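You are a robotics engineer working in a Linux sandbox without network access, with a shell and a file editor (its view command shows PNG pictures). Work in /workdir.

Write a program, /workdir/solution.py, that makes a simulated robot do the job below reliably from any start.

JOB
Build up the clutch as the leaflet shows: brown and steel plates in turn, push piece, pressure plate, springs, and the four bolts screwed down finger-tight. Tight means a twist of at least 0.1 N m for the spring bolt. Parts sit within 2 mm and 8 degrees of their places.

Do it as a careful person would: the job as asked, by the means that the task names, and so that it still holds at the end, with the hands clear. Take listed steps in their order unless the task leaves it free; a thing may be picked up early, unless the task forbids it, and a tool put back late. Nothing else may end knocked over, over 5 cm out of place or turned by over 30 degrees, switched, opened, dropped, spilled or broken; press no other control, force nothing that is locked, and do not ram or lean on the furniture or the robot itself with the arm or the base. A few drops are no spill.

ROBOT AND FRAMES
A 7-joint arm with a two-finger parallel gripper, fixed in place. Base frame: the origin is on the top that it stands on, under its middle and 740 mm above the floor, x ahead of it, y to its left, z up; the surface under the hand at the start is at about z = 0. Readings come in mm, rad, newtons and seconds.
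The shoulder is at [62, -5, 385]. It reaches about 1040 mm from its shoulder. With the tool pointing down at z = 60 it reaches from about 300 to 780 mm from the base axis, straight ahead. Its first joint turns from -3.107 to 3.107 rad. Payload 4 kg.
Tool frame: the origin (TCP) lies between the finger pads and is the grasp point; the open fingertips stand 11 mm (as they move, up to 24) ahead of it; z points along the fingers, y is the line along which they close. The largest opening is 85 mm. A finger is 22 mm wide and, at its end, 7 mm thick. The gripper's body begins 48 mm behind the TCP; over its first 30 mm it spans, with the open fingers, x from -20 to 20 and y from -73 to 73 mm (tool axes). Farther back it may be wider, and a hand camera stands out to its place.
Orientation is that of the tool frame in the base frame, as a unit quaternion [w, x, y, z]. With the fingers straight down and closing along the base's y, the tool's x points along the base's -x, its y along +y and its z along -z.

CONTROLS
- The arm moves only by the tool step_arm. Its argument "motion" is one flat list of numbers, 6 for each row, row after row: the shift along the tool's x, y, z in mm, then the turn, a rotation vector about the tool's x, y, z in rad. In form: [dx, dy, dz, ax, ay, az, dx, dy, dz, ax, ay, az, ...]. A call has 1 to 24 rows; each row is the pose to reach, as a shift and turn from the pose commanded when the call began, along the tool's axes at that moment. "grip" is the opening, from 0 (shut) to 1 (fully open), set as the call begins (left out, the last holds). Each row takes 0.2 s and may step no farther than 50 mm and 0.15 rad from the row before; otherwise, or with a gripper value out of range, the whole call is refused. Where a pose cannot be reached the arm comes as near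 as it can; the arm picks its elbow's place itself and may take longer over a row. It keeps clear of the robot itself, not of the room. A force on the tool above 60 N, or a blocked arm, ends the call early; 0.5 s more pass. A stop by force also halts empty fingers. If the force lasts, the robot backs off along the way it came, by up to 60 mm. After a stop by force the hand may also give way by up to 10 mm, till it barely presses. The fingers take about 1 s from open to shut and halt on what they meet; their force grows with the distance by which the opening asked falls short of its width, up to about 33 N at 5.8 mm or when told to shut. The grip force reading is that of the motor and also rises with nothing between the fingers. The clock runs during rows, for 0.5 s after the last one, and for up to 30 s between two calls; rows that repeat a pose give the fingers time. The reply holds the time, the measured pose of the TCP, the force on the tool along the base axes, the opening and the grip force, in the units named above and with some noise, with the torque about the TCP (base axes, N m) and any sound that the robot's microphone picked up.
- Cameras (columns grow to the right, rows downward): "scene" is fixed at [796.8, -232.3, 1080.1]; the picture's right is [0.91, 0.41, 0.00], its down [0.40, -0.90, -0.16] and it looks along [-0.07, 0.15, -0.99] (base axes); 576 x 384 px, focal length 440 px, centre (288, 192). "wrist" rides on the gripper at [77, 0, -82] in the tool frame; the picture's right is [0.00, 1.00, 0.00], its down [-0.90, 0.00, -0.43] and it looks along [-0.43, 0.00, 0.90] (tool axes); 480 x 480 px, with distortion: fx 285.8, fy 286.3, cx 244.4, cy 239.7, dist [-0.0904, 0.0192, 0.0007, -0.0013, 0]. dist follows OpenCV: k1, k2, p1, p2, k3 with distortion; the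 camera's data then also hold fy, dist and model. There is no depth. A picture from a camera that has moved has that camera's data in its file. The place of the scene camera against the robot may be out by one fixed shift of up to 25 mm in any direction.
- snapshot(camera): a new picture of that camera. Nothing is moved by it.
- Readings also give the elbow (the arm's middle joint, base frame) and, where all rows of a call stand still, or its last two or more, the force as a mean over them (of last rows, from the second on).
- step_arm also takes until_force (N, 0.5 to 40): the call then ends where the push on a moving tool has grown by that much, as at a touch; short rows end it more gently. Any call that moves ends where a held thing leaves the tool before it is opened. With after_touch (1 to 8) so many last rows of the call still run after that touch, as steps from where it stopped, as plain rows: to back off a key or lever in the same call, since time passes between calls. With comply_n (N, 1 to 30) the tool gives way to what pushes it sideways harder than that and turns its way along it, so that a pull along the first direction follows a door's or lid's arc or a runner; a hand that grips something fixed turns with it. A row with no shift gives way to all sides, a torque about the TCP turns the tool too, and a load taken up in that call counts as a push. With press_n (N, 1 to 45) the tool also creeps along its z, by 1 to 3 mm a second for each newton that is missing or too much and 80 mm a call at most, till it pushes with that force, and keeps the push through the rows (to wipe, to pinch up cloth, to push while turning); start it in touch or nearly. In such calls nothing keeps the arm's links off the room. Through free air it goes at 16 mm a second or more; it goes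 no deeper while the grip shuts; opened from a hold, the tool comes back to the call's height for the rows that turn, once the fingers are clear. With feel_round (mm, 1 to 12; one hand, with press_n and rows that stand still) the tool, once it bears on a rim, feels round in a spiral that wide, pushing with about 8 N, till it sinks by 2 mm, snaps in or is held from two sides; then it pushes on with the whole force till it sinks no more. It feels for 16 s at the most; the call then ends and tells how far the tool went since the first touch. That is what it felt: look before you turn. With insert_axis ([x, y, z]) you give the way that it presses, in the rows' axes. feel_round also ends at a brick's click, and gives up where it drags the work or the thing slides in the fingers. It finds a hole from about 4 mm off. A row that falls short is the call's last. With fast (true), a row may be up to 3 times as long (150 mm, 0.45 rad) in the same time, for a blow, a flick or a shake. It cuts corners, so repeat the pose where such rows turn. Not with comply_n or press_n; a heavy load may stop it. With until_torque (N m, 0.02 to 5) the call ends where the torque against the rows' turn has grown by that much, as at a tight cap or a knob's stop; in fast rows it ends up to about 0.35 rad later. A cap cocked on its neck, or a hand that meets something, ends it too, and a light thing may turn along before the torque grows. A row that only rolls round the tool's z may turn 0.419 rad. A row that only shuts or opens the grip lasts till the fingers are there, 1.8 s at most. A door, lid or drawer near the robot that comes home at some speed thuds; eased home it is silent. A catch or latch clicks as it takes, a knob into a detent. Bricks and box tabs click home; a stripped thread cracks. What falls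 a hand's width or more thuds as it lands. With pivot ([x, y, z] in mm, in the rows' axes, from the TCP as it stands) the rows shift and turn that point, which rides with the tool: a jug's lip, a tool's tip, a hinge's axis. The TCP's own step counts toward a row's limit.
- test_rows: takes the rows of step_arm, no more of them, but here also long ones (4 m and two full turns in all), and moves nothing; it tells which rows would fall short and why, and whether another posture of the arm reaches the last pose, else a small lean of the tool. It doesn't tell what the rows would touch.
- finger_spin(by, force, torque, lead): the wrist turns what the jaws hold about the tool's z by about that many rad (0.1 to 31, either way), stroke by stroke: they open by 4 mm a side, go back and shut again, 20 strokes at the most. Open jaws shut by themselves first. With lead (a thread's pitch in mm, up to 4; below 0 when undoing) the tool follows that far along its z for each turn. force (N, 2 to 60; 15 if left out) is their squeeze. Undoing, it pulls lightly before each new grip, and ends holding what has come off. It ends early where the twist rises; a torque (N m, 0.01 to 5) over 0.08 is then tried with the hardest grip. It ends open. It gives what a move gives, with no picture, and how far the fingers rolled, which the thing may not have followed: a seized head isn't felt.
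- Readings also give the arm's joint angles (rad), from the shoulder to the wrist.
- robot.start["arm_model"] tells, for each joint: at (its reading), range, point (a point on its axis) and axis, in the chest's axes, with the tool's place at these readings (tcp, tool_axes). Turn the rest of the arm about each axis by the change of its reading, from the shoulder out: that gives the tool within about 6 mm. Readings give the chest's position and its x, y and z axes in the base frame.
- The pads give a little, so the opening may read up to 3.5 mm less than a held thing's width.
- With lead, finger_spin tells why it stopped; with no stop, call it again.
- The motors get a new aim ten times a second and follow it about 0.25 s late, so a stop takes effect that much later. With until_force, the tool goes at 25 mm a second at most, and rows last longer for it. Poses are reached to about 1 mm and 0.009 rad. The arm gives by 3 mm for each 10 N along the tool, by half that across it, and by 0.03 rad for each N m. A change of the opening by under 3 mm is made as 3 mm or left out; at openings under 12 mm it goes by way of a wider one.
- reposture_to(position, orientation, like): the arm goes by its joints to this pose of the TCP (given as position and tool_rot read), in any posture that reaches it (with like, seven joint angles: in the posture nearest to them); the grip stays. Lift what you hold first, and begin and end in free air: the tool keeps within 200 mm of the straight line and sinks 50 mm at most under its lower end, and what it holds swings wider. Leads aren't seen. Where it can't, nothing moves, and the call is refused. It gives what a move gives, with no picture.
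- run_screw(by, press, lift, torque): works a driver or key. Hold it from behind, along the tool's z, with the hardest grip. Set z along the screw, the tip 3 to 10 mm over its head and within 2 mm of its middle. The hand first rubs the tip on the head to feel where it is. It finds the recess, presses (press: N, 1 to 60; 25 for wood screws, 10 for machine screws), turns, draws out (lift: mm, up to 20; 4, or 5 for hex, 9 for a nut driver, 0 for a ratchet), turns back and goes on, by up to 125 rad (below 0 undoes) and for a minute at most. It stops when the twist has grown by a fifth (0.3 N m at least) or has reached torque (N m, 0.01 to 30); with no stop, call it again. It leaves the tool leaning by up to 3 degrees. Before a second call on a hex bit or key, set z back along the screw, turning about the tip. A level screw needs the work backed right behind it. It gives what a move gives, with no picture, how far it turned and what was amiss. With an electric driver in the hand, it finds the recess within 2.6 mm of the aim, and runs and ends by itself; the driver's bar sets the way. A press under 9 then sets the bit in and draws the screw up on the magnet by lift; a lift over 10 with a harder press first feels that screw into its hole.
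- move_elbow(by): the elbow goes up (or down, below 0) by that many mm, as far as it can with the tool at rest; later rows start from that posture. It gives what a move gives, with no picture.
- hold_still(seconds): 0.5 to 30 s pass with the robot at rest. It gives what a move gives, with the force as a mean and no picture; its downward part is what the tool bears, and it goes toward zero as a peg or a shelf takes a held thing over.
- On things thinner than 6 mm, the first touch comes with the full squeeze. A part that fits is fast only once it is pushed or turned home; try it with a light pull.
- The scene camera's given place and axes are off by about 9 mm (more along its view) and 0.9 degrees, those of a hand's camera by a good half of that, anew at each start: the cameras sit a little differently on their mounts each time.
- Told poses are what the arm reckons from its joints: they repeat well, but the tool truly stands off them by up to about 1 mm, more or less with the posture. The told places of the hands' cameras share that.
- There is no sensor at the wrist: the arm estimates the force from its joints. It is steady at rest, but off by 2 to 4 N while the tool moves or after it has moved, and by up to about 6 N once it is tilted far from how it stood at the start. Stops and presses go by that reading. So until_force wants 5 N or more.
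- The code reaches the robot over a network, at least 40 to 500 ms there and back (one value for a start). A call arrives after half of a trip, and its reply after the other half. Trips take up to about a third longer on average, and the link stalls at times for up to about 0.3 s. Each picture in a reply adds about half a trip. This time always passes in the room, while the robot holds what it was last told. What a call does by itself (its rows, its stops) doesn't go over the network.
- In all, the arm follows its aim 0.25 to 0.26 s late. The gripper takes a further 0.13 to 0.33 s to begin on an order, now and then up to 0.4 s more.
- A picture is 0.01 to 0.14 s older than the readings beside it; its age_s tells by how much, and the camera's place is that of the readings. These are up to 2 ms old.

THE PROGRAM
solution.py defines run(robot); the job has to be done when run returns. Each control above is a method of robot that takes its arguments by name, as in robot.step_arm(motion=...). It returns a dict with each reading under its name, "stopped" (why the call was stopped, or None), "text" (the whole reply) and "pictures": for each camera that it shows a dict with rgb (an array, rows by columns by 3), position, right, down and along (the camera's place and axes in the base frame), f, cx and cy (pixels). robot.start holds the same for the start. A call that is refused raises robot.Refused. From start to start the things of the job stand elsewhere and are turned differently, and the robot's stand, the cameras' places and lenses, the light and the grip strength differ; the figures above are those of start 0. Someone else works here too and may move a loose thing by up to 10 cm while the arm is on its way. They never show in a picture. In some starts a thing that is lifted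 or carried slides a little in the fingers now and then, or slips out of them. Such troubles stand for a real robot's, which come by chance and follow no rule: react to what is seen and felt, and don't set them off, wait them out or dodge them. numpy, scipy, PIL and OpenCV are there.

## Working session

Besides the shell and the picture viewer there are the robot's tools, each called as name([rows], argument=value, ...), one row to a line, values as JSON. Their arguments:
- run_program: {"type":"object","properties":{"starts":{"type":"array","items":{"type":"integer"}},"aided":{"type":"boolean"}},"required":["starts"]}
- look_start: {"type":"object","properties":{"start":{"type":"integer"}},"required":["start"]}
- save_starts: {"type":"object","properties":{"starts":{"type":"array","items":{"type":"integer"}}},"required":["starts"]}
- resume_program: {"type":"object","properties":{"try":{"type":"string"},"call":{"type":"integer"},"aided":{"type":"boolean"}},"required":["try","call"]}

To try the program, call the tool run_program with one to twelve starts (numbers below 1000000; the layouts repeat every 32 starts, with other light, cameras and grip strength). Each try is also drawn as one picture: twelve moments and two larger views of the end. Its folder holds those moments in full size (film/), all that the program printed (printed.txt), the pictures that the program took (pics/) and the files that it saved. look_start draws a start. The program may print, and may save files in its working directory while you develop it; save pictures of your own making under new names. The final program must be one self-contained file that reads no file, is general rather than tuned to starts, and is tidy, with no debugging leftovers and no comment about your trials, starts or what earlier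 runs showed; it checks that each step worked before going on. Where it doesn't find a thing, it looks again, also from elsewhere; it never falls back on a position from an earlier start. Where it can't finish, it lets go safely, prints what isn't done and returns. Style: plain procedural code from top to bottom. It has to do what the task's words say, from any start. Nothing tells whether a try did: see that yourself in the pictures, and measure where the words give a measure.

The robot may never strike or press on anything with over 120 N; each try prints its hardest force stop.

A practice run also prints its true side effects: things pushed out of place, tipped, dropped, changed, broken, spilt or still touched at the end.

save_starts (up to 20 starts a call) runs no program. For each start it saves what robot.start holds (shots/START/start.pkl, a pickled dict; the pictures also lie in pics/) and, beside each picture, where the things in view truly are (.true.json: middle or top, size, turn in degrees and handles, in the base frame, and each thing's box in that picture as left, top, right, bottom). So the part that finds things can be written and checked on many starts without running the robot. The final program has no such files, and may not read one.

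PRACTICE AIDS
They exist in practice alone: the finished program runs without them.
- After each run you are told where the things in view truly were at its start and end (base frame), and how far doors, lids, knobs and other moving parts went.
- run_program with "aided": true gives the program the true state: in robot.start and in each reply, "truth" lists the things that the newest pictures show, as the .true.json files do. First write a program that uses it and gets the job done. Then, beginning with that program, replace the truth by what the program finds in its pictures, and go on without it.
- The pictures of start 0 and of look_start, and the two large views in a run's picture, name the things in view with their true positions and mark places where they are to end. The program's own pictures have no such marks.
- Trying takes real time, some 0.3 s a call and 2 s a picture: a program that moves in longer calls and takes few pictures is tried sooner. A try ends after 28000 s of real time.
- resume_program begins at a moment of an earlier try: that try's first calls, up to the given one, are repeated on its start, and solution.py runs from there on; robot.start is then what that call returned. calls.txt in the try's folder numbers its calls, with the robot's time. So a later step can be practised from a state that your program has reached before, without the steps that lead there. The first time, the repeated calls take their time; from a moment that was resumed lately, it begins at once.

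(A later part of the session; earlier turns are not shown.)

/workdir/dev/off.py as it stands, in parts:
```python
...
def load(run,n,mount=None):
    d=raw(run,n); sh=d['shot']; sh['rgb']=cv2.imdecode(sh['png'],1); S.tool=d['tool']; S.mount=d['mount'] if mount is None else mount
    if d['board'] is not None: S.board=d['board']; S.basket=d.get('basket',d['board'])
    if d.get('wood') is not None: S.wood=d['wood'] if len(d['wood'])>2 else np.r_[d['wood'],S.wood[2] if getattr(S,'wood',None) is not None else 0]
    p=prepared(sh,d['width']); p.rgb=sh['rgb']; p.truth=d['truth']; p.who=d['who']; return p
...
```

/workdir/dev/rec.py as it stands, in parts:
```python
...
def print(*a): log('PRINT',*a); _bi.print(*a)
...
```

run_program(starts=[128,129,130,131,132,134,135,136,137,138,139])

```text
start 128: the program ran to its end; ended at 2172 s after 749 calls; force stops 0; side effects: none; picture: runs/030_start128/film.png
truly, at the start (base frame, mm): friction plate middle [470.0, -38.0, 24.0], turned 0.0 degrees; steel clutch plate middle [830.0, -38.0, 23.0], turned 7.0 degrees; friction plate middle [320.0, -38.0, 24.0], turned 14.0 degrees; steel clutch plate middle [980.0, -38.0, 23.0], turned 21.0 degrees; friction plate middle [470.0, 118.0, 24.0], turned 28.0 degrees; steel clutch plate middle [980.0, 118.0, 23.0], turned 35.0 degrees; friction plate middle [320.0, 118.0, 24.0], turned 42.0 degrees; brass push piece middle [650.0, 0.0, 31.0], turned 0.0 degrees; pressure plate middle [830.0, 118.0, 34.0], turned 0.0 degrees; clutch spring middle [575.0, -42.0, 25.0], turned 0.0 degrees; clutch spring middle [744.0, -6.0, 25.0], turned 93.0 degrees; clutch spring middle [686.0, -68.0, 25.0], turned 44.0 degrees; clutch spring middle [728.0, -56.0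, 25.0], turned 164.0 degrees; spring bolt middle [676.0, -139.0, 13.0], turned -80.0 degrees; spring bolt middle [630.0, -95.0, 27.0], turned 0.0 degrees; spring bolt middle [561.0, -126.0, 13.0], turned -149.0 degrees
truly, at the end (base frame, mm): friction plate middle [651.0, 110.0, 48.0], turned 0.0 degrees; friction plate middle [650.0, 110.0, 58.0], turned 45.0 degrees; friction plate middle [650.0, 110.0, 64.0], turned 45.0 degrees; brass push piece middle [650.0, 110.0, 67.0], turned 1.0 degrees; pressure plate middle [649.0, 110.0, 77.0], turned 0.0 degrees; clutch spring middle [632.0, 93.0, 86.0], turned 2.0 degrees; clutch spring middle [668.0, 92.0, 86.0], turned 109.0 degrees; clutch spring middle [668.0, 129.0, 86.0], turned 40.0 degrees; clutch spring middle [632.0, 128.0, 86.0], turned -159.0 degrees; spring bolt middle [632.0, 92.0, 97.0], turned -108.0 degrees; spring bolt middle [668.0, 128.0, 97.0], turned 7.0 degrees; spring bolt middle [632.0, 128.0, 97.0], turned 146.0 degrees; spring bolt middle [668.0, 92.0, 97.0], turned -5.0 degrees; clutch basket middle [650.0, 110.0, 55.0], turned 0.0 degrees; clutch parts board middle [650.0, 40.0, 14.0], turned 0.0 degrees; clutch leaflet middle [796.0, 328.0, 133.0], turned 0.0 degrees
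The clutch is built up and its four bolts are finger-tight.

start 129: the program ran to its end; ended at 1774 s after 631 calls; force stops 0; side effects: none; picture: runs/030_start129/film.png
truly, at the start (base frame, mm): friction plate middle [755.0, -65.0, 24.0], turned 135.0 degrees; steel clutch plate middle [501.0, 190.0, 23.0], turned 142.0 degrees; friction plate middle [861.0, -171.0, 24.0], turned 149.0 degrees; steel clutch plate middle [394.0, 296.0, 23.0], turned 156.0 degrees; friction plate middle [645.0, -175.0, 24.0], turned 163.0 degrees; steel clutch plate middle [284.0, 185.0, 23.0], turned 170.0 degrees; friction plate middle [751.0, -281.0, 24.0], turned 177.0 degrees; brass push piece middle [601.0, 36.0, 31.0], turned 135.0 degrees; pressure plate middle [390.0, 79.0, 34.0], turned 135.0 degrees; clutch spring middle [684.0, 12.0, 25.0], turned 135.0 degrees; clutch spring middle [648.0, 48.0, 25.0], turned -175.0 degrees; clutch spring middle [613.0, 83.0, 25.0], turned -125.0 degrees; clutch spring middle [556.0, 108.0, 25.0], turned -73.0 degrees; spring bolt middle [769.0, 48.0, 13.0], turned -150.0 degrees; spring bolt middle [813.0, 12.0, 13.0], turned -24.0 degrees; spring bolt middle [642.0, 187.0, 13.0], turned -160.0 degrees
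truly, at the end (base frame, mm): friction plate middle [523.0, -42.0, 48.0], turned 45.0 degrees; friction plate middle [523.0, -43.0, 64.0], turned 180.0 degrees; brass push piece middle [524.0, -42.0, 67.0], turned 173.0 degrees; pressure plate middle [523.0, -42.0, 77.0], turned 134.0 degrees; clutch spring middle [523.0, -67.0, 86.0], turned 131.0 degrees; clutch spring middle [498.0, -42.0, 86.0], turned -177.0 degrees; clutch spring middle [549.0, -43.0, 86.0], turned -145.0 degrees; clutch spring middle [523.0, -17.0, 86.0], turned -85.0 degrees; spring bolt middle [523.0, -68.0, 97.0], turned -171.0 degrees; spring bolt middle [523.0, -17.0, 97.0], turned -12.0 degrees; spring bolt middle [549.0, -42.0, 97.0], turned -167.0 degrees; spring bolt middle [498.0, -42.0, 97.0], turned 163.0 degrees; clutch basket middle [523.0, -42.0, 55.0], turned 135.0 degrees; clutch parts board middle [573.0, 7.0, 14.0], turned 135.0 degrees; clutch leaflet middle [308.0, -217.0, 133.0], turned 131.0 degrees
The clutch is built up and its four bolts are finger-tight.

start 130: the program ran to its end; ended at 2370 s after 760 calls; force stops 0; side effects: none; picture: runs/030_start130/film.png
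truly, at the start (base frame, mm): friction plate middle [470.0, -38.0, 24.0], turned 0.0 degrees; steel clutch plate middle [830.0, -38.0, 23.0], turned 7.0 degrees; friction plate middle [320.0, -38.0, 24.0], turned 14.0 degrees; steel clutch plate middle [980.0, -38.0, 23.0], turned 21.0 degrees; friction plate middle [470.0, 118.0, 24.0], turned 28.0 degrees; steel clutch plate middle [980.0, 118.0, 23.0], turned 35.0 degrees; friction plate middle [320.0, 118.0, 24.0], turned 42.0 degrees; brass push piece middle [577.0, -2.0, 30.0], turned -175.0 degrees; pressure plate middle [830.0, 118.0, 34.0], turned 0.0 degrees; clutch spring middle [585.0, -58.0, 25.0], turned 135.0 degrees; clutch spring middle [625.0, -42.0, 25.0], turned 50.0 degrees; clutch spring middle [675.0, -42.0, 25.0], turned 100.0 degrees; clutch spring middle [721.0, -64.0, 25.0], turned 63.0 degrees; spring bolt middle [579.0, -147.0, 11.0], turned 173.0 degrees; spring bolt middle [764.0, -137.0, 11.0], turned 161.0 degrees; spring bolt middle [629.0, -94.0, 27.0], turned 3.0 degrees
truly, at the end (base frame, mm): friction plate middle [650.0, 110.0, 53.0], turned 90.0 degrees; friction plate middle [650.0, 110.0, 58.0], turned 45.0 degrees; friction plate middle [650.0, 110.0, 64.0], turned 45.0 degrees; brass push piece middle [650.0, 110.0, 67.0], turned -171.0 degrees; pressure plate middle [649.0, 110.0, 77.0], turned 90.0 degrees; clutch spring middle [632.0, 128.0, 86.0], turned 81.0 degrees; clutch spring middle [632.0, 93.0, 86.0], turned 60.0 degrees; clutch spring middle [668.0, 128.0, 86.0], turned 106.0 degrees; clutch spring middle [669.0, 92.0, 86.0], turned 37.0 degrees; spring bolt middle [668.0, 128.0, 97.0], turned -174.0 degrees; spring bolt middle [632.0, 128.0, 97.0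], turned -129.0 degrees; spring bolt middle [632.0, 92.0, 97.0], turned 21.0 degrees; spring bolt middle [668.0, 92.0, 97.0], turned 124.0 degrees; clutch basket middle [650.0, 110.0, 55.0], turned 0.0 degrees; clutch parts board middle [650.0, 40.0, 14.0], turned 0.0 degrees; clutch leaflet middle [772.0, 346.0, 133.0], turned -8.0 degrees
The clutch is built up and its four bolts are finger-tight.

start 131: the program ran to its end; ended at 1966 s after 658 calls; force stops 0; side effects: none; picture: runs/030_start131/film.png
truly, at the start (base frame, mm): friction plate middle [470.0, -38.0, 24.0], turned 0.0 degrees; steel clutch plate middle [830.0, -38.0, 23.0], turned 7.0 degrees; friction plate middle [320.0, -38.0, 24.0], turned 14.0 degrees; steel clutch plate middle [980.0, -38.0, 23.0], turned 21.0 degrees; friction plate middle [470.0, 118.0, 24.0], turned 28.0 degrees; steel clutch plate middle [980.0, 118.0, 23.0], turned 35.0 degrees; friction plate middle [320.0, 118.0, 24.0], turned 42.0 degrees; brass push piece middle [650.0, 0.0, 31.0], turned 0.0 degrees; pressure plate middle [830.0, 118.0, 34.0], turned 0.0 degrees; clutch spring middle [575.0, -42.0, 25.0], turned 0.0 degrees; clutch spring middle [625.0, -42.0, 25.0], turned 50.0 degrees; clutch spring middle [675.0, -42.0, 25.0], turned 100.0 degrees; clutch spring middle [725.0, -42.0, 25.0], turned 150.0 degrees; spring bolt middle [696.0, -138.0, 13.0], turned 61.0 degrees; spring bolt middle [478.0, -127.0, 13.0], turned -120.0 degrees; spring bolt middle [670.0, -95.0, 27.0], turned 0.0 degrees
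truly, at the end (base frame, mm): friction plate middle [651.0, 110.0, 48.0], turned 0.0 degrees; friction plate middle [650.0, 110.0, 53.0], turned 90.0 degrees; friction plate middle [650.0, 109.0, 58.0], turned 45.0 degrees; friction plate middle [650.0, 110.0, 64.0], turned 44.0 degrees; brass push piece middle [650.0, 110.0, 67.0], turned 0.0 degrees; pressure plate middle [650.0, 110.0, 77.0], turned -1.0 degrees; clutch spring middle [632.0, 128.0, 86.0], turned -31.0 degrees; clutch spring middle [668.0, 128.0, 86.0], turned 56.0 degrees; clutch spring middle [632.0, 92.0, 86.0], turned 112.0 degrees; clutch spring middle [667.0, 92.0, 86.0], turned 142.0 degrees; spring bolt middle [632.0, 92.0, 97.0], turned 79.0 degrees; spring bolt middle [668.0, 92.0, 97.0], turned -138.0 degrees; spring bolt middle [668.0, 128.0, 97.0], turned 25.0 degrees; spring bolt middle [632.0, 128.0, 97.0], turned 172.0 degrees; clutch basket middle [650.0, 110.0, 55.0], turned 0.0 degrees; clutch parts board middle [650.0, 40.0, 14.0], turned 0.0 degrees
The clutch is built up and its four bolts are finger-tight.

start 132: the program ran to its end; ended at 1917 s after 658 calls; force stops 0; side effects: none; picture: runs/030_start132/film.png
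truly, at the start (base frame, mm): friction plate middle [470.0, -38.0, 24.0], turned 0.0 degrees; steel clutch plate middle [830.0, -38.0, 23.0], turned 7.0 degrees; friction plate middle [320.0, -38.0, 24.0], turned 14.0 degrees; steel clutch plate middle [980.0, -38.0, 23.0], turned 21.0 degrees; friction plate middle [470.0, 118.0, 24.0], turned 28.0 degrees; steel clutch plate middle [980.0, 118.0, 23.0], turned 35.0 degrees; friction plate middle [320.0, 118.0, 24.0], turned 42.0 degrees; brass push piece middle [609.0, 6.0, 30.0], turned 42.0 degrees; pressure plate middle [830.0, 118.0, 34.0], turned 0.0 degrees; clutch spring middle [575.0, -42.0, 25.0], turned 0.0 degrees; clutch spring middle [625.0, -60.0, 25.0], turned -86.0 degrees; clutch spring middle [665.0, -57.0, 25.0], turned -135.0 degrees; clutch spring middle [740.0, -26.0, 25.0], turned -131.0 degrees; spring bolt middle [625.0, -132.0, 13.0], turned -103.0 degrees; spring bolt middle [630.0, -95.0, 27.0], turned 0.0 degrees; spring bolt middle [753.0, -134.0, 13.0], turned 152.0 degrees
truly, at the end (base frame, mm): friction plate middle [650.0, 110.0, 53.0], turned 0.0 degrees; friction plate middle [650.0, 110.0, 58.0], turned 45.0 degrees; friction plate middle [650.0, 110.0, 64.0], turned 45.0 degrees; brass push piece middle [650.0, 110.0, 67.0], turned 51.0 degrees; pressure plate middle [649.0, 110.0, 77.0], turned -1.0 degrees; clutch spring middle [632.0, 128.0, 86.0], turned 13.0 degrees; clutch spring middle [631.0, 92.0, 86.0], turned -86.0 degrees; clutch spring middle [668.0, 128.0, 86.0], turned -124.0 degrees; clutch spring middle [668.0, 92.0, 86.0], turned -131.0 degrees; spring bolt middle [632.0, 128.0, 97.0], turned -108.0 degrees; spring bolt middle [668.0, 128.0, 97.0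], turned 37.0 degrees; spring bolt middle [668.0, 92.0, 97.0], turned 149.0 degrees; spring bolt middle [632.0, 92.0, 97.0], turned 68.0 degrees; clutch basket middle [650.0, 110.0, 55.0], turned 0.0 degrees; clutch parts board middle [650.0, 40.0, 14.0], turned 0.0 degrees; clutch leaflet middle [756.0, 337.0, 133.0], turned 3.0 degrees
The clutch is built up and its four bolts are finger-tight.

start 134: the program ran to its end; ended at 1984 s after 617 calls; force stops 0; side effects: none; picture: runs/030_start134/film.png
truly, at the start (base frame, mm): friction plate middle [470.0, -38.0, 24.0], turned 0.0 degrees; steel clutch plate middle [830.0, -38.0, 23.0], turned 7.0 degrees; friction plate middle [320.0, -38.0, 24.0], turned 14.0 degrees; steel clutch plate middle [980.0, -38.0, 23.0], turned 21.0 degrees; friction plate middle [470.0, 118.0, 24.0], turned 28.0 degrees; steel clutch plate middle [980.0, 118.0, 23.0], turned 35.0 degrees; friction plate middle [320.0, 118.0, 24.0], turned 42.0 degrees; brass push piece middle [650.0, 0.0, 31.0], turned 0.0 degrees; pressure plate middle [830.0, 118.0, 34.0], turned 0.0 degrees; clutch spring middle [575.0, -42.0, 25.0], turned 0.0 degrees; clutch spring middle [625.0, -42.0, 25.0], turned 50.0 degrees; clutch spring middle [675.0, -42.0, 25.0], turned 100.0 degrees; clutch spring middle [724.0, 6.0, 25.0], turned -5.0 degrees; spring bolt middle [590.0, -95.0, 27.0], turned 0.0 degrees; spring bolt middle [591.0, -133.0, 13.0], turned 142.0 degrees; spring bolt middle [670.0, -95.0, 27.0], turned 0.0 degrees
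truly, at the end (base frame, mm): friction plate middle [650.0, 109.0, 53.0], turned 90.0 degrees; friction plate middle [650.0, 110.0, 58.0], turned 45.0 degrees; friction plate middle [650.0, 110.0, 64.0], turned 45.0 degrees; brass push piece middle [650.0, 110.0, 67.0], turned 1.0 degrees; pressure plate middle [650.0, 110.0, 77.0], turned -90.0 degrees; clutch spring middle [632.0, 128.0, 86.0], turned 16.0 degrees; clutch spring middle [632.0, 92.0, 86.0], turned 51.0 degrees; clutch spring middle [667.0, 128.0, 86.0], turned 100.0 degrees; clutch spring middle [667.0, 92.0, 86.0], turned -4.0 degrees; spring bolt middle [632.0, 128.0, 97.0], turned -16.0 degrees; spring bolt middle [632.0, 92.0, 97.0], turned 167.0 degrees; spring bolt middle [668.0, 128.0, 97.0], turned 38.0 degrees; spring bolt middle [668.0, 92.0, 97.0], turned -96.0 degrees; clutch basket middle [650.0, 110.0, 55.0], turned 0.0 degrees; clutch parts board middle [650.0, 40.0, 14.0], turned 0.0 degrees; clutch leaflet middle [733.0, 362.0, 133.0], turned -4.0 degrees
The clutch is built up and its four bolts are finger-tight.

start 135: the program did not end by itself; ended at 72 s after 41 calls; force stops 0; side effects: none; picture: runs/030_start135/film.png
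truly, at the start (base frame, mm): friction plate middle [470.0, -38.0, 24.0], turned 0.0 degrees; steel clutch plate middle [830.0, -38.0, 23.0], turned 7.0 degrees; friction plate middle [320.0, -38.0, 24.0], turned 14.0 degrees; steel clutch plate middle [980.0, -38.0, 23.0], turned 21.0 degrees; friction plate middle [470.0, 118.0, 24.0], turned 28.0 degrees; steel clutch plate middle [980.0, 118.0, 23.0], turned 35.0 degrees; friction plate middle [320.0, 118.0, 24.0], turned 42.0 degrees; brass push piece middle [650.0, 0.0, 31.0], turned 0.0 degrees; pressure plate middle [830.0, 118.0, 34.0], turned 0.0 degrees; clutch spring middle [642.0, -60.0, 25.0], turned -77.0 degrees; clutch spring middle [743.0, 2.0, 25.0], turned 164.0 degrees; clutch spring middle [693.0, -64.0, 25.0], turned 66.0 degrees; clutch spring middle [749.0, 115.0, 25.0], turned 82.0 degrees; spring bolt middle [719.0, -134.0, 11.0], turned 144.0 degrees; spring bolt middle [556.0, -138.0, 13.0], turned -126.0 degrees; spring bolt middle [653.0, -134.0, 13.0], turned -167.0 degrees
truly, at the end (base frame, mm): friction plate middle [470.0, -38.0, 24.0], turned 0.0 degrees; steel clutch plate middle [830.0, -38.0, 23.0], turned 7.0 degrees; friction plate middle [320.0, -38.0, 24.0], turned 14.0 degrees; steel clutch plate middle [980.0, -38.0, 23.0], turned 21.0 degrees; friction plate middle [470.0, 118.0, 24.0], turned 28.0 degrees; steel clutch plate middle [980.0, 118.0, 23.0], turned 35.0 degrees; friction plate middle [320.0, 118.0, 24.0], turned 42.0 degrees; brass push piece middle [650.0, 0.0, 31.0], turned 0.0 degrees; pressure plate middle [830.0, 118.0, 34.0], turned 0.0 degrees; clutch spring middle [642.0, -60.0, 25.0], turned -77.0 degrees; clutch spring middle [743.0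, 2.0, 25.0], turned 164.0 degrees; clutch spring middle [693.0, -64.0, 25.0], turned 66.0 degrees; clutch spring middle [749.0, 115.0, 25.0], turned 82.0 degrees; spring bolt middle [719.0, -134.0, 11.0], turned 144.0 degrees; spring bolt middle [556.0, -138.0, 13.0], turned -126.0 degrees; spring bolt middle [653.0, -134.0, 13.0], turned -167.0 degrees

start 136: the program ran to its end; ended at 1923 s after 661 calls; force stops 0; side effects: none; picture: runs/030_start136/film.png
truly, at the start (base frame, mm): friction plate middle [755.0, -65.0, 24.0], turned 135.0 degrees; steel clutch plate middle [501.0, 190.0, 23.0], turned 142.0 degrees; friction plate middle [861.0, -171.0, 24.0], turned 149.0 degrees; steel clutch plate middle [395.0, 296.0, 23.0], turned 156.0 degrees; friction plate middle [645.0, -175.0, 24.0], turned 163.0 degrees; steel clutch plate middle [284.0, 185.0, 23.0], turned 170.0 degrees; friction plate middle [751.0, -281.0, 24.0], turned 177.0 degrees; brass push piece middle [601.0, 35.0, 31.0], turned 135.0 degrees; pressure plate middle [390.0, 79.0, 34.0], turned 135.0 degrees; clutch spring middle [684.0, 12.0, 25.0], turned 135.0 degrees; clutch spring middle [648.0, 47.0, 25.0], turned -175.0 degrees; clutch spring middle [613.0, 83.0, 25.0], turned -125.0 degrees; clutch spring middle [578.0, 118.0, 25.0], turned -75.0 degrees; spring bolt middle [852.0, -19.0, 13.0], turned 0.0 degrees; spring bolt middle [699.0, 124.0, 13.0], turned -50.0 degrees; spring bolt middle [589.0, 228.0, 13.0], turned 156.0 degrees
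truly, at the end (base frame, mm): friction plate middle [524.0, -42.0, 53.0], turned -135.0 degrees; friction plate middle [524.0, -43.0, 58.0], turned 180.0 degrees; friction plate middle [524.0, -43.0, 64.0], turned 180.0 degrees; brass push piece middle [523.0, -42.0, 67.0], turned 172.0 degrees; pressure plate middle [523.0, -43.0, 77.0], turned 135.0 degrees; clutch spring middle [524.0, -17.0, 86.0], turned 133.0 degrees; clutch spring middle [549.0, -42.0, 86.0], turned -176.0 degrees; clutch spring middle [498.0, -42.0, 86.0], turned -124.0 degrees; clutch spring middle [524.0, -68.0, 86.0], turned -79.0 degrees; spring bolt middle [523.0, -17.0, 97.0], turned -89.0 degrees; spring bolt middle [498.0, -42.0, 97.0], turned -20.0 degrees; spring bolt middle [523.0, -68.0, 97.0], turned 110.0 degrees; spring bolt middle [549.0, -42.0, 97.0], turned -143.0 degrees; clutch basket middle [523.0, -42.0, 55.0], turned 135.0 degrees; clutch parts board middle [573.0, 7.0, 14.0], turned 135.0 degrees; clutch leaflet middle [322.0, -156.0, 133.0], turned 139.0 degrees
The clutch is built up and its four bolts are finger-tight.

start 137: the program ran to its end; ended at 2216 s after 832 calls; force stops 0; side effects: none; picture: runs/030_start137/film.png
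truly, at the start (base frame, mm): friction plate middle [470.0, -38.0, 24.0], turned 0.0 degrees; steel clutch plate middle [830.0, -38.0, 23.0], turned 7.0 degrees; friction plate middle [320.0, -38.0, 24.0], turned 14.0 degrees; steel clutch plate middle [980.0, -38.0, 23.0], turned 21.0 degrees; friction plate middle [470.0, 118.0, 24.0], turned 28.0 degrees; steel clutch plate middle [980.0, 118.0, 23.0], turned 35.0 degrees; friction plate middle [320.0, 118.0, 24.0], turned 42.0 degrees; brass push piece middle [667.0, 3.0, 30.0], turned 12.0 degrees; pressure plate middle [830.0, 118.0, 34.0], turned 0.0 degrees; clutch spring middle [575.0, -42.0, 25.0], turned 0.0 degrees; clutch spring middle [625.0, -42.0, 25.0], turned 50.0 degrees; clutch spring middle [675.0, -42.0, 25.0], turned 100.0 degrees; clutch spring middle [745.0, -42.0, 25.0], turned -98.0 degrees; spring bolt middle [481.0, -134.0, 13.0], turned -78.0 degrees; spring bolt middle [630.0, -95.0, 27.0], turned 0.0 degrees; spring bolt middle [705.0, -137.0, 13.0], turned 147.0 degrees
truly, at the end (base frame, mm): friction plate middle [650.0, 110.0, 48.0], turned -1.0 degrees; friction plate middle [650.0, 110.0, 58.0], turned 45.0 degrees; friction plate middle [650.0, 110.0, 64.0], turned 44.0 degrees; brass push piece middle [650.0, 109.0, 67.0], turned 49.0 degrees; pressure plate middle [650.0, 110.0, 77.0], turned 89.0 degrees; clutch spring middle [631.0, 128.0, 86.0], turned 21.0 degrees; clutch spring middle [631.0, 92.0, 86.0], turned 60.0 degrees; clutch spring middle [668.0, 127.0, 86.0], turned 101.0 degrees; clutch spring middle [667.0, 91.0, 86.0], turned -140.0 degrees; spring bolt middle [668.0, 92.0, 97.0], turned 128.0 degrees; spring bolt middle [668.0, 128.0, 97.0], turned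 42.0 degrees; spring bolt middle [632.0, 92.0, 97.0], turned 156.0 degrees; spring bolt middle [632.0, 128.0, 97.0], turned -14.0 degrees; clutch basket middle [650.0, 110.0, 55.0], turned 0.0 degrees; clutch parts board middle [650.0, 40.0, 14.0], turned 0.0 degrees; clutch leaflet middle [724.0, 387.0, 133.0], turned -9.0 degrees
The clutch is built up and its four bolts are finger-tight.

start 138: the program ran to its end; ended at 2188 s after 866 calls; force stops 0; side effects: none; picture: runs/030_start138/film.png
truly, at the start (base frame, mm): friction plate middle [470.0, -38.0, 24.0], turned 0.0 degrees; steel clutch plate middle [830.0, -38.0, 23.0], turned 7.0 degrees; friction plate middle [320.0, -38.0, 24.0], turned 14.0 degrees; steel clutch plate middle [980.0, -38.0, 23.0], turned 21.0 degrees; friction plate middle [470.0, 118.0, 24.0], turned 28.0 degrees; steel clutch plate middle [980.0, 118.0, 23.0], turned 35.0 degrees; friction plate middle [320.0, 118.0, 24.0], turned 42.0 degrees; brass push piece middle [650.0, 0.0, 31.0], turned 0.0 degrees; pressure plate middle [830.0, 118.0, 34.0], turned 0.0 degrees; clutch spring middle [575.0, -42.0, 25.0], turned 0.0 degrees; clutch spring middle [609.0, -52.0, 25.0], turned -176.0 degrees; clutch spring middle [675.0, -42.0, 25.0], turned 100.0 degrees; clutch spring middle [733.0, -4.0, 25.0], turned 130.0 degrees; spring bolt middle [643.0, -136.0, 13.0], turned -10.0 degrees; spring bolt middle [607.0, -129.0, 13.0], turned -179.0 degrees; spring bolt middle [543.0, -131.0, 13.0], turned 95.0 degrees
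truly, at the end (base frame, mm): friction plate middle [651.0, 110.0, 48.0], turned 0.0 degrees; friction plate middle [650.0, 110.0, 53.0], turned 90.0 degrees; friction plate middle [650.0, 110.0, 58.0], turned 45.0 degrees; friction plate middle [650.0, 110.0, 64.0], turned 45.0 degrees; brass push piece middle [650.0, 110.0, 67.0], turned 0.0 degrees; pressure plate middle [650.0, 110.0, 77.0], turned 0.0 degrees; clutch spring middle [668.0, 92.0, 86.0], turned 14.0 degrees; clutch spring middle [632.0, 92.0, 86.0], turned -177.0 degrees; clutch spring middle [668.0, 128.0, 86.0], turned 112.0 degrees; clutch spring middle [632.0, 129.0, 86.0], turned 133.0 degrees; spring bolt middle [668.0, 128.0, 97.0], turned 41.0 degrees; spring bolt middle [632.0, 92.0, 97.0], turned -165.0 degrees; spring bolt middle [668.0, 92.0, 97.0], turned 138.0 degrees; spring bolt middle [632.0, 128.0, 97.0], turned -139.0 degrees; clutch basket middle [650.0, 110.0, 55.0], turned 0.0 degrees; clutch parts board middle [650.0, 40.0, 14.0], turned 0.0 degrees
The clutch is built up and its four bolts are finger-tight.

start 139: the program ran to its end; ended at 1992 s after 749 calls; force stops 0; side effects: none; picture: runs/030_start139/film.png
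truly, at the start (base frame, mm): friction plate middle [755.0, -65.0, 24.0], turned 135.0 degrees; steel clutch plate middle [501.0, 190.0, 23.0], turned 142.0 degrees; friction plate middle [861.0, -171.0, 24.0], turned 149.0 degrees; steel clutch plate middle [395.0, 296.0, 23.0], turned 156.0 degrees; friction plate middle [645.0, -175.0, 24.0], turned 163.0 degrees; steel clutch plate middle [284.0, 185.0, 23.0], turned 170.0 degrees; friction plate middle [751.0, -281.0, 24.0], turned 177.0 degrees; brass push piece middle [664.0, -33.0, 30.0], turned -104.0 degrees; pressure plate middle [390.0, 79.0, 34.0], turned 135.0 degrees; clutch spring middle [684.0, 12.0, 25.0], turned 135.0 degrees; clutch spring middle [648.0, 47.0, 25.0], turned -175.0 degrees; clutch spring middle [613.0, 83.0, 25.0], turned -125.0 degrees; clutch spring middle [578.0, 118.0, 25.0], turned -75.0 degrees; spring bolt middle [711.0, 60.0, 27.0], turned 135.0 degrees; spring bolt middle [682.0, 88.0, 27.0], turned 135.0 degrees; spring bolt middle [660.0, 151.0, 13.0], turned -65.0 degrees
truly, at the end (base frame, mm): friction plate middle [523.0, -42.0, 53.0], turned 135.0 degrees; friction plate middle [523.0, -42.0, 58.0], turned 179.0 degrees; friction plate middle [523.0, -42.0, 64.0], turned 180.0 degrees; brass push piece middle [523.0, -42.0, 67.0], turned 14.0 degrees; pressure plate middle [523.0, -42.0, 77.0], turned 136.0 degrees; clutch spring middle [523.0, -17.0, 86.0], turned 134.0 degrees; clutch spring middle [549.0, -42.0, 86.0], turned -174.0 degrees; clutch spring middle [498.0, -42.0, 86.0], turned -114.0 degrees; clutch spring middle [523.0, -67.0, 86.0], turned -94.0 degrees; spring bolt middle [523.0, -68.0, 97.0], turned 77.0 degrees; spring bolt middle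 [498.0, -42.0, 97.0], turned 164.0 degrees; spring bolt middle [549.0, -42.0, 97.0], turned -139.0 degrees; spring bolt middle [523.0, -17.0, 97.0], turned -119.0 degrees; clutch basket middle [523.0, -42.0, 55.0], turned 135.0 degrees; clutch parts board middle [573.0, 7.0, 14.0], turned 135.0 degrees; clutch leaflet middle [323.0, -188.0, 133.0], turned 139.0 degrees
The clutch is built up and its four bolts are finger-tight.
```

```bash
cd /workdir/runs/030_start135; ls -la . pics | head -60; cat printed.txt; tail -15 calls.txt | cut -c1-220; free -m; dmesg 2>/dev/null | tail -5
```

```text
.:
total 1792
drwxr-xr-x   4 agent agent    4096 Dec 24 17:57 .
drwxr-xr-x 115 agent agent    4096 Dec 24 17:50 ..
-rw-r--r--   1 agent agent     847 Jan  1  1970 calls.txt
drwxr-xr-x   2 agent agent    4096 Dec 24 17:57 film
-rw-r--r--   1 agent agent 1728334 Jan  1  1970 film.png
drwxr-xr-x   2 agent agent    4096 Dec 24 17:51 pics
-rw-r--r--   1 agent agent       0 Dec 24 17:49 printed.txt
-rw-r--r--   1 agent agent   84855 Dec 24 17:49 solution.py

pics:
total 8316
drwxr-xr-x 2 agent agent   4096 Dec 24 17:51 .
drwxr-xr-x 4 agent agent   4096 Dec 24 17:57 ..
-rw-r--r-- 1 agent agent    196 Jan  1  1970 000_scene.json
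-rw-r--r-- 1 agent agent 345315 Jan  1  1970 000_scene.png
-rw-r--r-- 1 agent agent    273 Jan  1  1970 000_wrist.json
-rw-r--r-- 1 agent agent 346080 Jan  1  1970 000_wrist.png
-rw-r--r-- 1 agent agent    197 Jan  1  1970 001_scene.json
-rw-r--r-- 1 agent agent 345269 Jan  1  1970 001_scene.png
-rw-r--r-- 1 agent agent    278 Jan  1  1970 004_wrist.json
-rw-r--r-- 1 agent agent 373716 Jan  1  1970 004_wrist.png
-rw-r--r-- 1 agent agent    278 Jan  1  1970 006_wrist.json
-rw-r--r-- 1 agent agent 370517 Jan  1  1970 006_wrist.png
-rw-r--r-- 1 agent agent    274 Jan  1  1970 009_wrist.json
-rw-r--r-- 1 agent agent 385826 Jan  1  1970 009_wrist.png
-rw-r--r-- 1 agent agent    274 Jan  1  1970 011_wrist.json
-rw-r--r-- 1 agent agent 371639 Jan  1  1970 011_wrist.png
-rw-r--r-- 1 agent agent    276 Jan  1  1970 014_wrist.json
-rw-r--r-- 1 agent agent 373685 Jan  1  1970 014_wrist.png
-rw-r--r-- 1 agent agent    275 Jan  1  1970 017_wrist.json
-rw-r--r-- 1 agent agent 375802 Jan  1  1970 017_wrist.png
-rw-r--r-- 1 agent agent    274 Jan  1  1970 020_wrist.json
-rw-r--r-- 1 agent agent 383129 Jan  1  1970 020_wrist.png
-rw-r--r-- 1 agent agent    273 Jan  1  1970 022_wrist.json
-rw-r--r-- 1 agent agent 391927 Jan  1  1970 022_wrist.png
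-rw-r--r-- 1 agent agent    274 Jan  1  1970 025_wrist.json
-rw-r--r-- 1 agent agent 361830 Jan  1  1970 025_wrist.png
-rw-r--r-- 1 agent agent    277 Jan  1  1970 027_wrist.json
-rw-r--r-- 1 agent agent 368551 Jan  1  1970 027_wrist.png
-rw-r--r-- 1 agent agent    277 Jan  1  1970 030_wrist.json
-rw-r--r-- 1 agent agent 353882 Jan  1  1970 030_wrist.png
-rw-r--r-- 1 agent agent    276 Jan  1  1970 032_wrist.json
-rw-r--r-- 1 agent agent 371179 Jan  1  1970 032_wrist.png
-rw-r--r-- 1 agent agent    277 Jan  1  1970 034_wrist.json
-rw-r--r-- 1 agent agent 352113 Jan  1  1970 034_wrist.png
-rw-r--r-- 1 agent agent    278 Jan  1  1970 037_wrist.json
-rw-r--r-- 1 agent agent 361257 Jan  1  1970 037_wrist.png
-rw-r--r-- 1 agent agent    277 Jan  1  1970 039_wrist.json
-rw-r--r-- 1 agent agent 350743 Jan  1  1970 039_wrist.png
-rw-r--r-- 1 agent agent    277 Jan  1  1970 041_wrist.json
-rw-r--r-- 1 agent agent 355539 Jan  1  1970 041_wrist.png
-rw-r--r-- 1 agent agent    277 Jan  1  1970 044_wrist.json
-rw-r--r-- 1 agent agent 357189 Jan  1  1970 044_wrist.png
-rw-r--r-- 1 agent agent    277 Jan  1  1970 046_wrist.json
-rw-r--r-- 1 agent agent 374576 Jan  1  1970 046_wrist.png
-rw-r--r-- 1 agent agent    275 Jan  1  1970 048_wrist.json
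-rw-r--r-- 1 agent agent 345298 Jan  1  1970 048_wrist.png
-rw-r--r-- 1 agent agent    275 Jan  1  1970 051_wrist.json
27 55.7 s snapshot
28 57.5 s reposture_to
29 57.6 s snapshot
30 59.7 s reposture_to
31 59.7 s snapshot
32 62.1 s reposture_to
33 62.2 s snapshot
34 66.3 s reposture_to
35 66.4 s snapshot
36 67.8 s reposture_to
37 67.8 s snapshot
38 70.3 s reposture_to
39 70.4 s snapshot
40 71.7 s reposture_to
41 71.7 s snapshot
               total        used        free      shared  buff/cache   available
Mem:            3984         384        3550          13         299        3600
Swap:              0           0           0
```

```bash
cd /workdir/runs/030_start135; ls -la --time-style=full-iso . film | head -40; ls pics | tr '\n' ' '; echo; cat calls.txt | tr '\n' ';'; echo; cat pics/041_wrist.json; echo; cat pics/044_wrist.json; echo; cat pics/051_wrist.json; ls -la --time-style=full-iso ../030_start134 ../030_start136 | head -30
```

```text
.:
total 1792
drwxr-xr-x   4 agent agent    4096 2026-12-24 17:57:22.068014374 +0000 .
drwxr-xr-x 115 agent agent    4096 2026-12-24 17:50:53.776000182 +0000 ..
-rw-r--r--   1 agent agent     847 1970-01-01 00:00:00.000000000 +0000 calls.txt
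drwxr-xr-x   2 agent agent    4096 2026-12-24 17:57:21.556014355 +0000 film
-rw-r--r--   1 agent agent 1728334 1970-01-01 00:00:00.000000000 +0000 film.png
drwxr-xr-x   2 agent agent    4096 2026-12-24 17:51:09.544682229 +0000 pics
-rw-r--r--   1 agent agent       0 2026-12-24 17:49:59.743998207 +0000 printed.txt
-rw-r--r--   1 agent agent   84855 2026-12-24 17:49:59.366403052 +0000 solution.py

film:
total 3532
drwxr-xr-x 2 agent agent   4096 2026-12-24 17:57:21.556014355 +0000 .
drwxr-xr-x 4 agent agent   4096 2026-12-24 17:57:22.068014374 +0000 ..
-rw-r--r-- 1 agent agent 359758 1970-01-01 00:00:00.000000000 +0000 00_0s.png
-rw-r--r-- 1 agent agent 359646 1970-01-01 00:00:00.000000000 +0000 01_0s.png
-rw-r--r-- 1 agent agent 284724 1970-01-01 00:00:00.000000000 +0000 02_8s.png
-rw-r--r-- 1 agent agent 276654 1970-01-01 00:00:00.000000000 +0000 03_18s.png
-rw-r--r-- 1 agent agent 282439 1970-01-01 00:00:00.000000000 +0000 04_25s.png
-rw-r--r-- 1 agent agent 282219 1970-01-01 00:00:00.000000000 +0000 05_30s.png
-rw-r--r-- 1 agent agent 284827 1970-01-01 00:00:00.000000000 +0000 06_44s.png
-rw-r--r-- 1 agent agent 274415 1970-01-01 00:00:00.000000000 +0000 07_51s.png
-rw-r--r-- 1 agent agent 293769 1970-01-01 00:00:00.000000000 +0000 08_58s.png
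-rw-r--r-- 1 agent agent 274766 1970-01-01 00:00:00.000000000 +0000 09_66s.png
-rw-r--r-- 1 agent agent 275677 1970-01-01 00:00:00.000000000 +0000 10_72s.png
-rw-r--r-- 1 agent agent 343971 1970-01-01 00:00:00.000000000 +0000 11_72s.png
000_scene.json 000_scene.png 000_wrist.json 000_wrist.png 001_scene.json 001_scene.png 004_wrist.json 004_wrist.png 006_wrist.json 006_wrist.png 009_wrist.json 009_wrist.png 011_wrist.json 011_wrist.png 014_wrist.json 014_wrist.png 017_wrist.json 017_wrist.png 020_wrist.json 020_wrist.png 022_wrist.json 022_wrist.png 025_wrist.json 025_wrist.png 027_wrist.json 027_wrist.png 030_wrist.json 030_wrist.png 032_wrist.json 032_wrist.png 034_wrist.json 034_wrist.png 037_wrist.json 037_wrist.png 039_wrist.json 039_wrist.png 041_wrist.json 041_wrist.png 044_wrist.json 044_wrist.png 046_wrist.json 046_wrist.png 048_wrist.json 048_wrist.png 051_wrist.json 051_wrist.png 
1 0.1 s snapshot;2 8.1 s reposture_to;3 8.2 s snapshot;4 10.2 s reposture_to;5 10.3 s snapshot;6 17.8 s reposture_to;7 17.9 s snapshot;8 19.5 s reposture_to;9 19.6 s snapshot;10 24.8 s reposture_to;11 24.8 s snapshot;12 30.3 s reposture_to;13 30.3 s snapshot;14 35.6 s reposture_to;15 35.6 s snapshot;16 37.3 s reposture_to;17 37.4 s snapshot;18 44.4 s reposture_to;19 44.4 s snapshot;20 46.3 s reposture_to;21 46.3 s snapshot;22 51.4 s reposture_to;23 51.5 s snapshot;24 53.2 s reposture_to;25 53.2 s snapshot;26 55.6 s reposture_to;27 55.7 s snapshot;28 57.5 s reposture_to;29 57.6 s snapshot;30 59.7 s reposture_to;31 59.7 s snapshot;32 62.1 s reposture_to;33 62.2 s snapshot;34 66.3 s reposture_to;35 66.4 s snapshot;36 67.8 s reposture_to;37 67.8 s snapshot;38 70.3 s reposture_to;39 70.4 s snapshot;40 71.7 s reposture_to;41 71.7 s snapshot;
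{"position": [371.1, 106.5, 324.1], "right": [0.3238, -0.9462, 0.0012], "down": [-0.854, -0.2918, 0.4308], "along": [-0.4072, -0.1406, -0.9024], "f": 285.8, "cx": 244.4, "cy": 239.7, "fy": 286.3, "dist": [-0.0904, 0.0192, 0.0007, -0.0013, 0], "model": "radial", "age_s": 0.035}
{"position": [805.1, -80.5, 328.7], "right": [-0.1068, -0.9943, 0.0004], "down": [-0.9668, 0.1039, 0.2335], "along": [-0.2322, 0.0245, -0.9724], "f": 285.8, "cx": 244.4, "cy": 239.7, "fy": 286.3, "dist": [-0.0904, 0.0192, 0.0007, -0.0013, 0], "model": "radial", "age_s": 0.036}
{"position": [906.2, 83.6, 321.3], "right": [0.0971, -0.9953, 0.0043], "down": [-0.9949, -0.097, 0.026], "along": [-0.0256, -0.0069, -0.9996], "f": 285.8, "cx": 244.4, "cy": 239.7, "fy": 286.3, "dist": [-0.0904, 0.0192, 0.0007, -0.0013, 0], "model": "radial", "age_s": 0.027}../030_start134:
total 1656
drwxr-xr-x   4 agent agent    4096 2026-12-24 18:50:46.356131488 +0000 .
drwxr-xr-x 115 agent agent    4096 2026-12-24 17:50:53.776000182 +0000 ..
-rw-r--r--   1 agent agent   13270 1970-01-01 00:00:00.000000000 +0000 calls.txt
drwxr-xr-x   2 agent agent    4096 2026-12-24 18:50:46.284131485 +0000 film
-rw-r--r--   1 agent agent 1563772 1970-01-01 00:00:00.000000000 +0000 film.png
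drwxr-xr-x   2 agent agent   12288 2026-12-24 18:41:38.820111476 +0000 pics
-rw-r--r--   1 agent agent      60 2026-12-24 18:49:19.780128324 +0000 printed.txt
-rw-r--r--   1 agent agent   84855 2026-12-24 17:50:25.062753431 +0000 solution.py

../030_start136:
total 1560
drwxr-xr-x   4 agent agent    4096 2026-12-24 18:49:41.564129120 +0000 .
drwxr-xr-x 115 agent agent    4096 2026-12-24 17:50:53.776000182 +0000 ..
-rw-r--r--   1 agent agent   14219 1970-01-01 00:00:00.000000000 +0000 calls.txt
drwxr-xr-x   2 agent agent    4096 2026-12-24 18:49:41.476129117 +0000 film
-rw-r--r--   1 agent agent 1463055 1970-01-01 00:00:00.000000000 +0000 film.png
drwxr-xr-x   2 agent agent   12288 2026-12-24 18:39:43.908107276 +0000 pics
-rw-r--r--   1 agent agent      60 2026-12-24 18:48:21.280126185 +0000 printed.txt
-rw-r--r--   1 agent agent   84855 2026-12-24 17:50:26.047718872 +0000 solution.py
```

View /workdir/runs/030_start135/film.png

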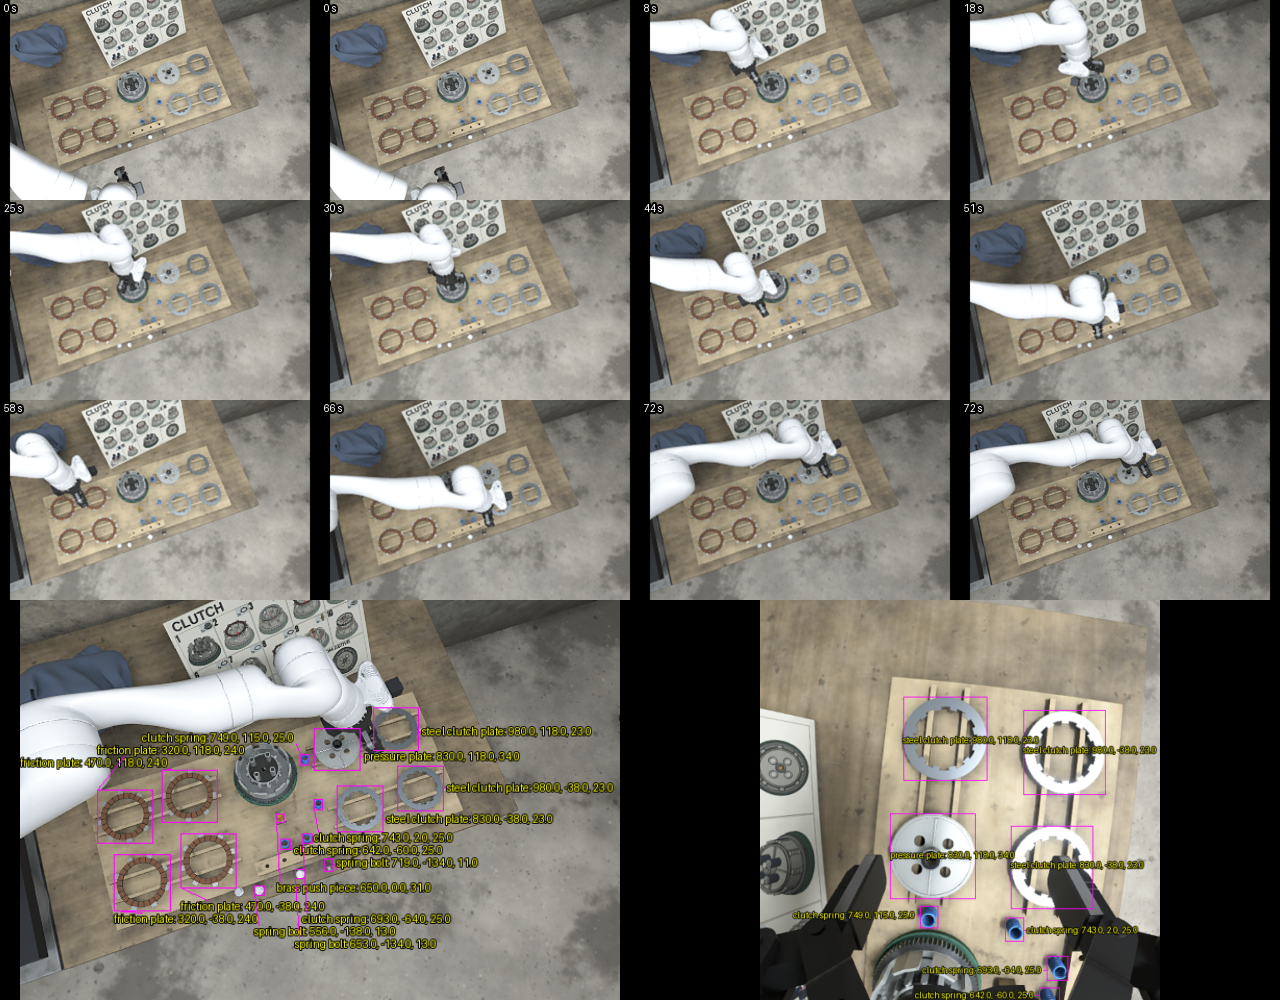

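```bash
cd /workdir; cat > dev/sv.py <<'E'
import sys,glob,json,os,numpy as np
# counts the high-up surveys in runs of the clean file, from the poses of their wrist pictures
for d in sorted(glob.glob(f'/workdir/runs/{sys.argv[1]}_start*')):
    Z=[(int(os.path.basename(f).split('_')[0]),json.load(open(f))['position'][2]) for f in glob.glob(d+'/pics/*_wrist.json')]
    Z.sort(); bursts=[]; cur=[]
    for n,z in Z+[(0,0)]:
        if z>285 and n: cur.append(n)
        else:
            if len(cur)>=6: bursts.append((cur[0],len(cur)))
            cur=[]
    C=[l.split() for l in open(d+'/calls.txt')]
    print(os.path.basename(d),len(C),'calls; surveys at',bursts,'spins',sum(c[3]=='finger_spin' for c in C),{c[3] for c in C}-{'snapshot','step_arm','reposture_to','finger_spin'},max(len(c) for c in C))
E
python3 dev/sv.py 030; python3 dev/sv.py 029; grep -c "CARRY FAILED" runs/029_start*/log.txt
```

```text
030_start128 749 calls; surveys at [(30, 9)] spins 25 set() 4
030_start129 631 calls; surveys at [(31, 9)] spins 13 set() 4
030_start130 760 calls; surveys at [(30, 10), (521, 10)] spins 13 set() 4
030_start131 658 calls; surveys at [(30, 10)] spins 16 set() 4
030_start132 658 calls; surveys at [(30, 9), (303, 9)] spins 14 set() 4
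030_start134 617 calls; surveys at [(32, 10)] spins 13 set() 4
030_start135 41 calls; surveys at [(30, 10)] spins 0 set() 4
030_start136 661 calls; surveys at [(31, 9)] spins 14 set() 4
030_start137 832 calls; surveys at [(30, 10), (643, 10), (754, 10)] spins 15 set() 4
030_start138 866 calls; surveys at [(30, 10), (90, 10), (735, 10), (864, 10)] spins 13 set() 4
030_start139 749 calls; surveys at [(30, 9), (169, 9)] spins 14 set() 4
029_start124 727 calls; surveys at [(30, 9)] spins 20 set() 4
029_start37 642 calls; surveys at [(27, 10)] spins 13 set() 4
029_start48 844 calls; surveys at [(30, 9), (261, 9), (583, 9)] spins 14 set() 4
029_start89 835 calls; surveys at [(22, 13), (123, 10), (636, 10), (677, 10)] spins 13 set() 4
029_start92 665 calls; surveys at [(31, 9)] spins 13 set() 4
029_start94 659 calls; surveys at [(31, 10)] spins 14 set() 4
runs/029_start124/log.txt:0
runs/029_start37/log.txt:0
runs/029_start48/log.txt:2
runs/029_start89/log.txt:3
runs/029_start92/log.txt:0
runs/029_start94/log.txt:0
```

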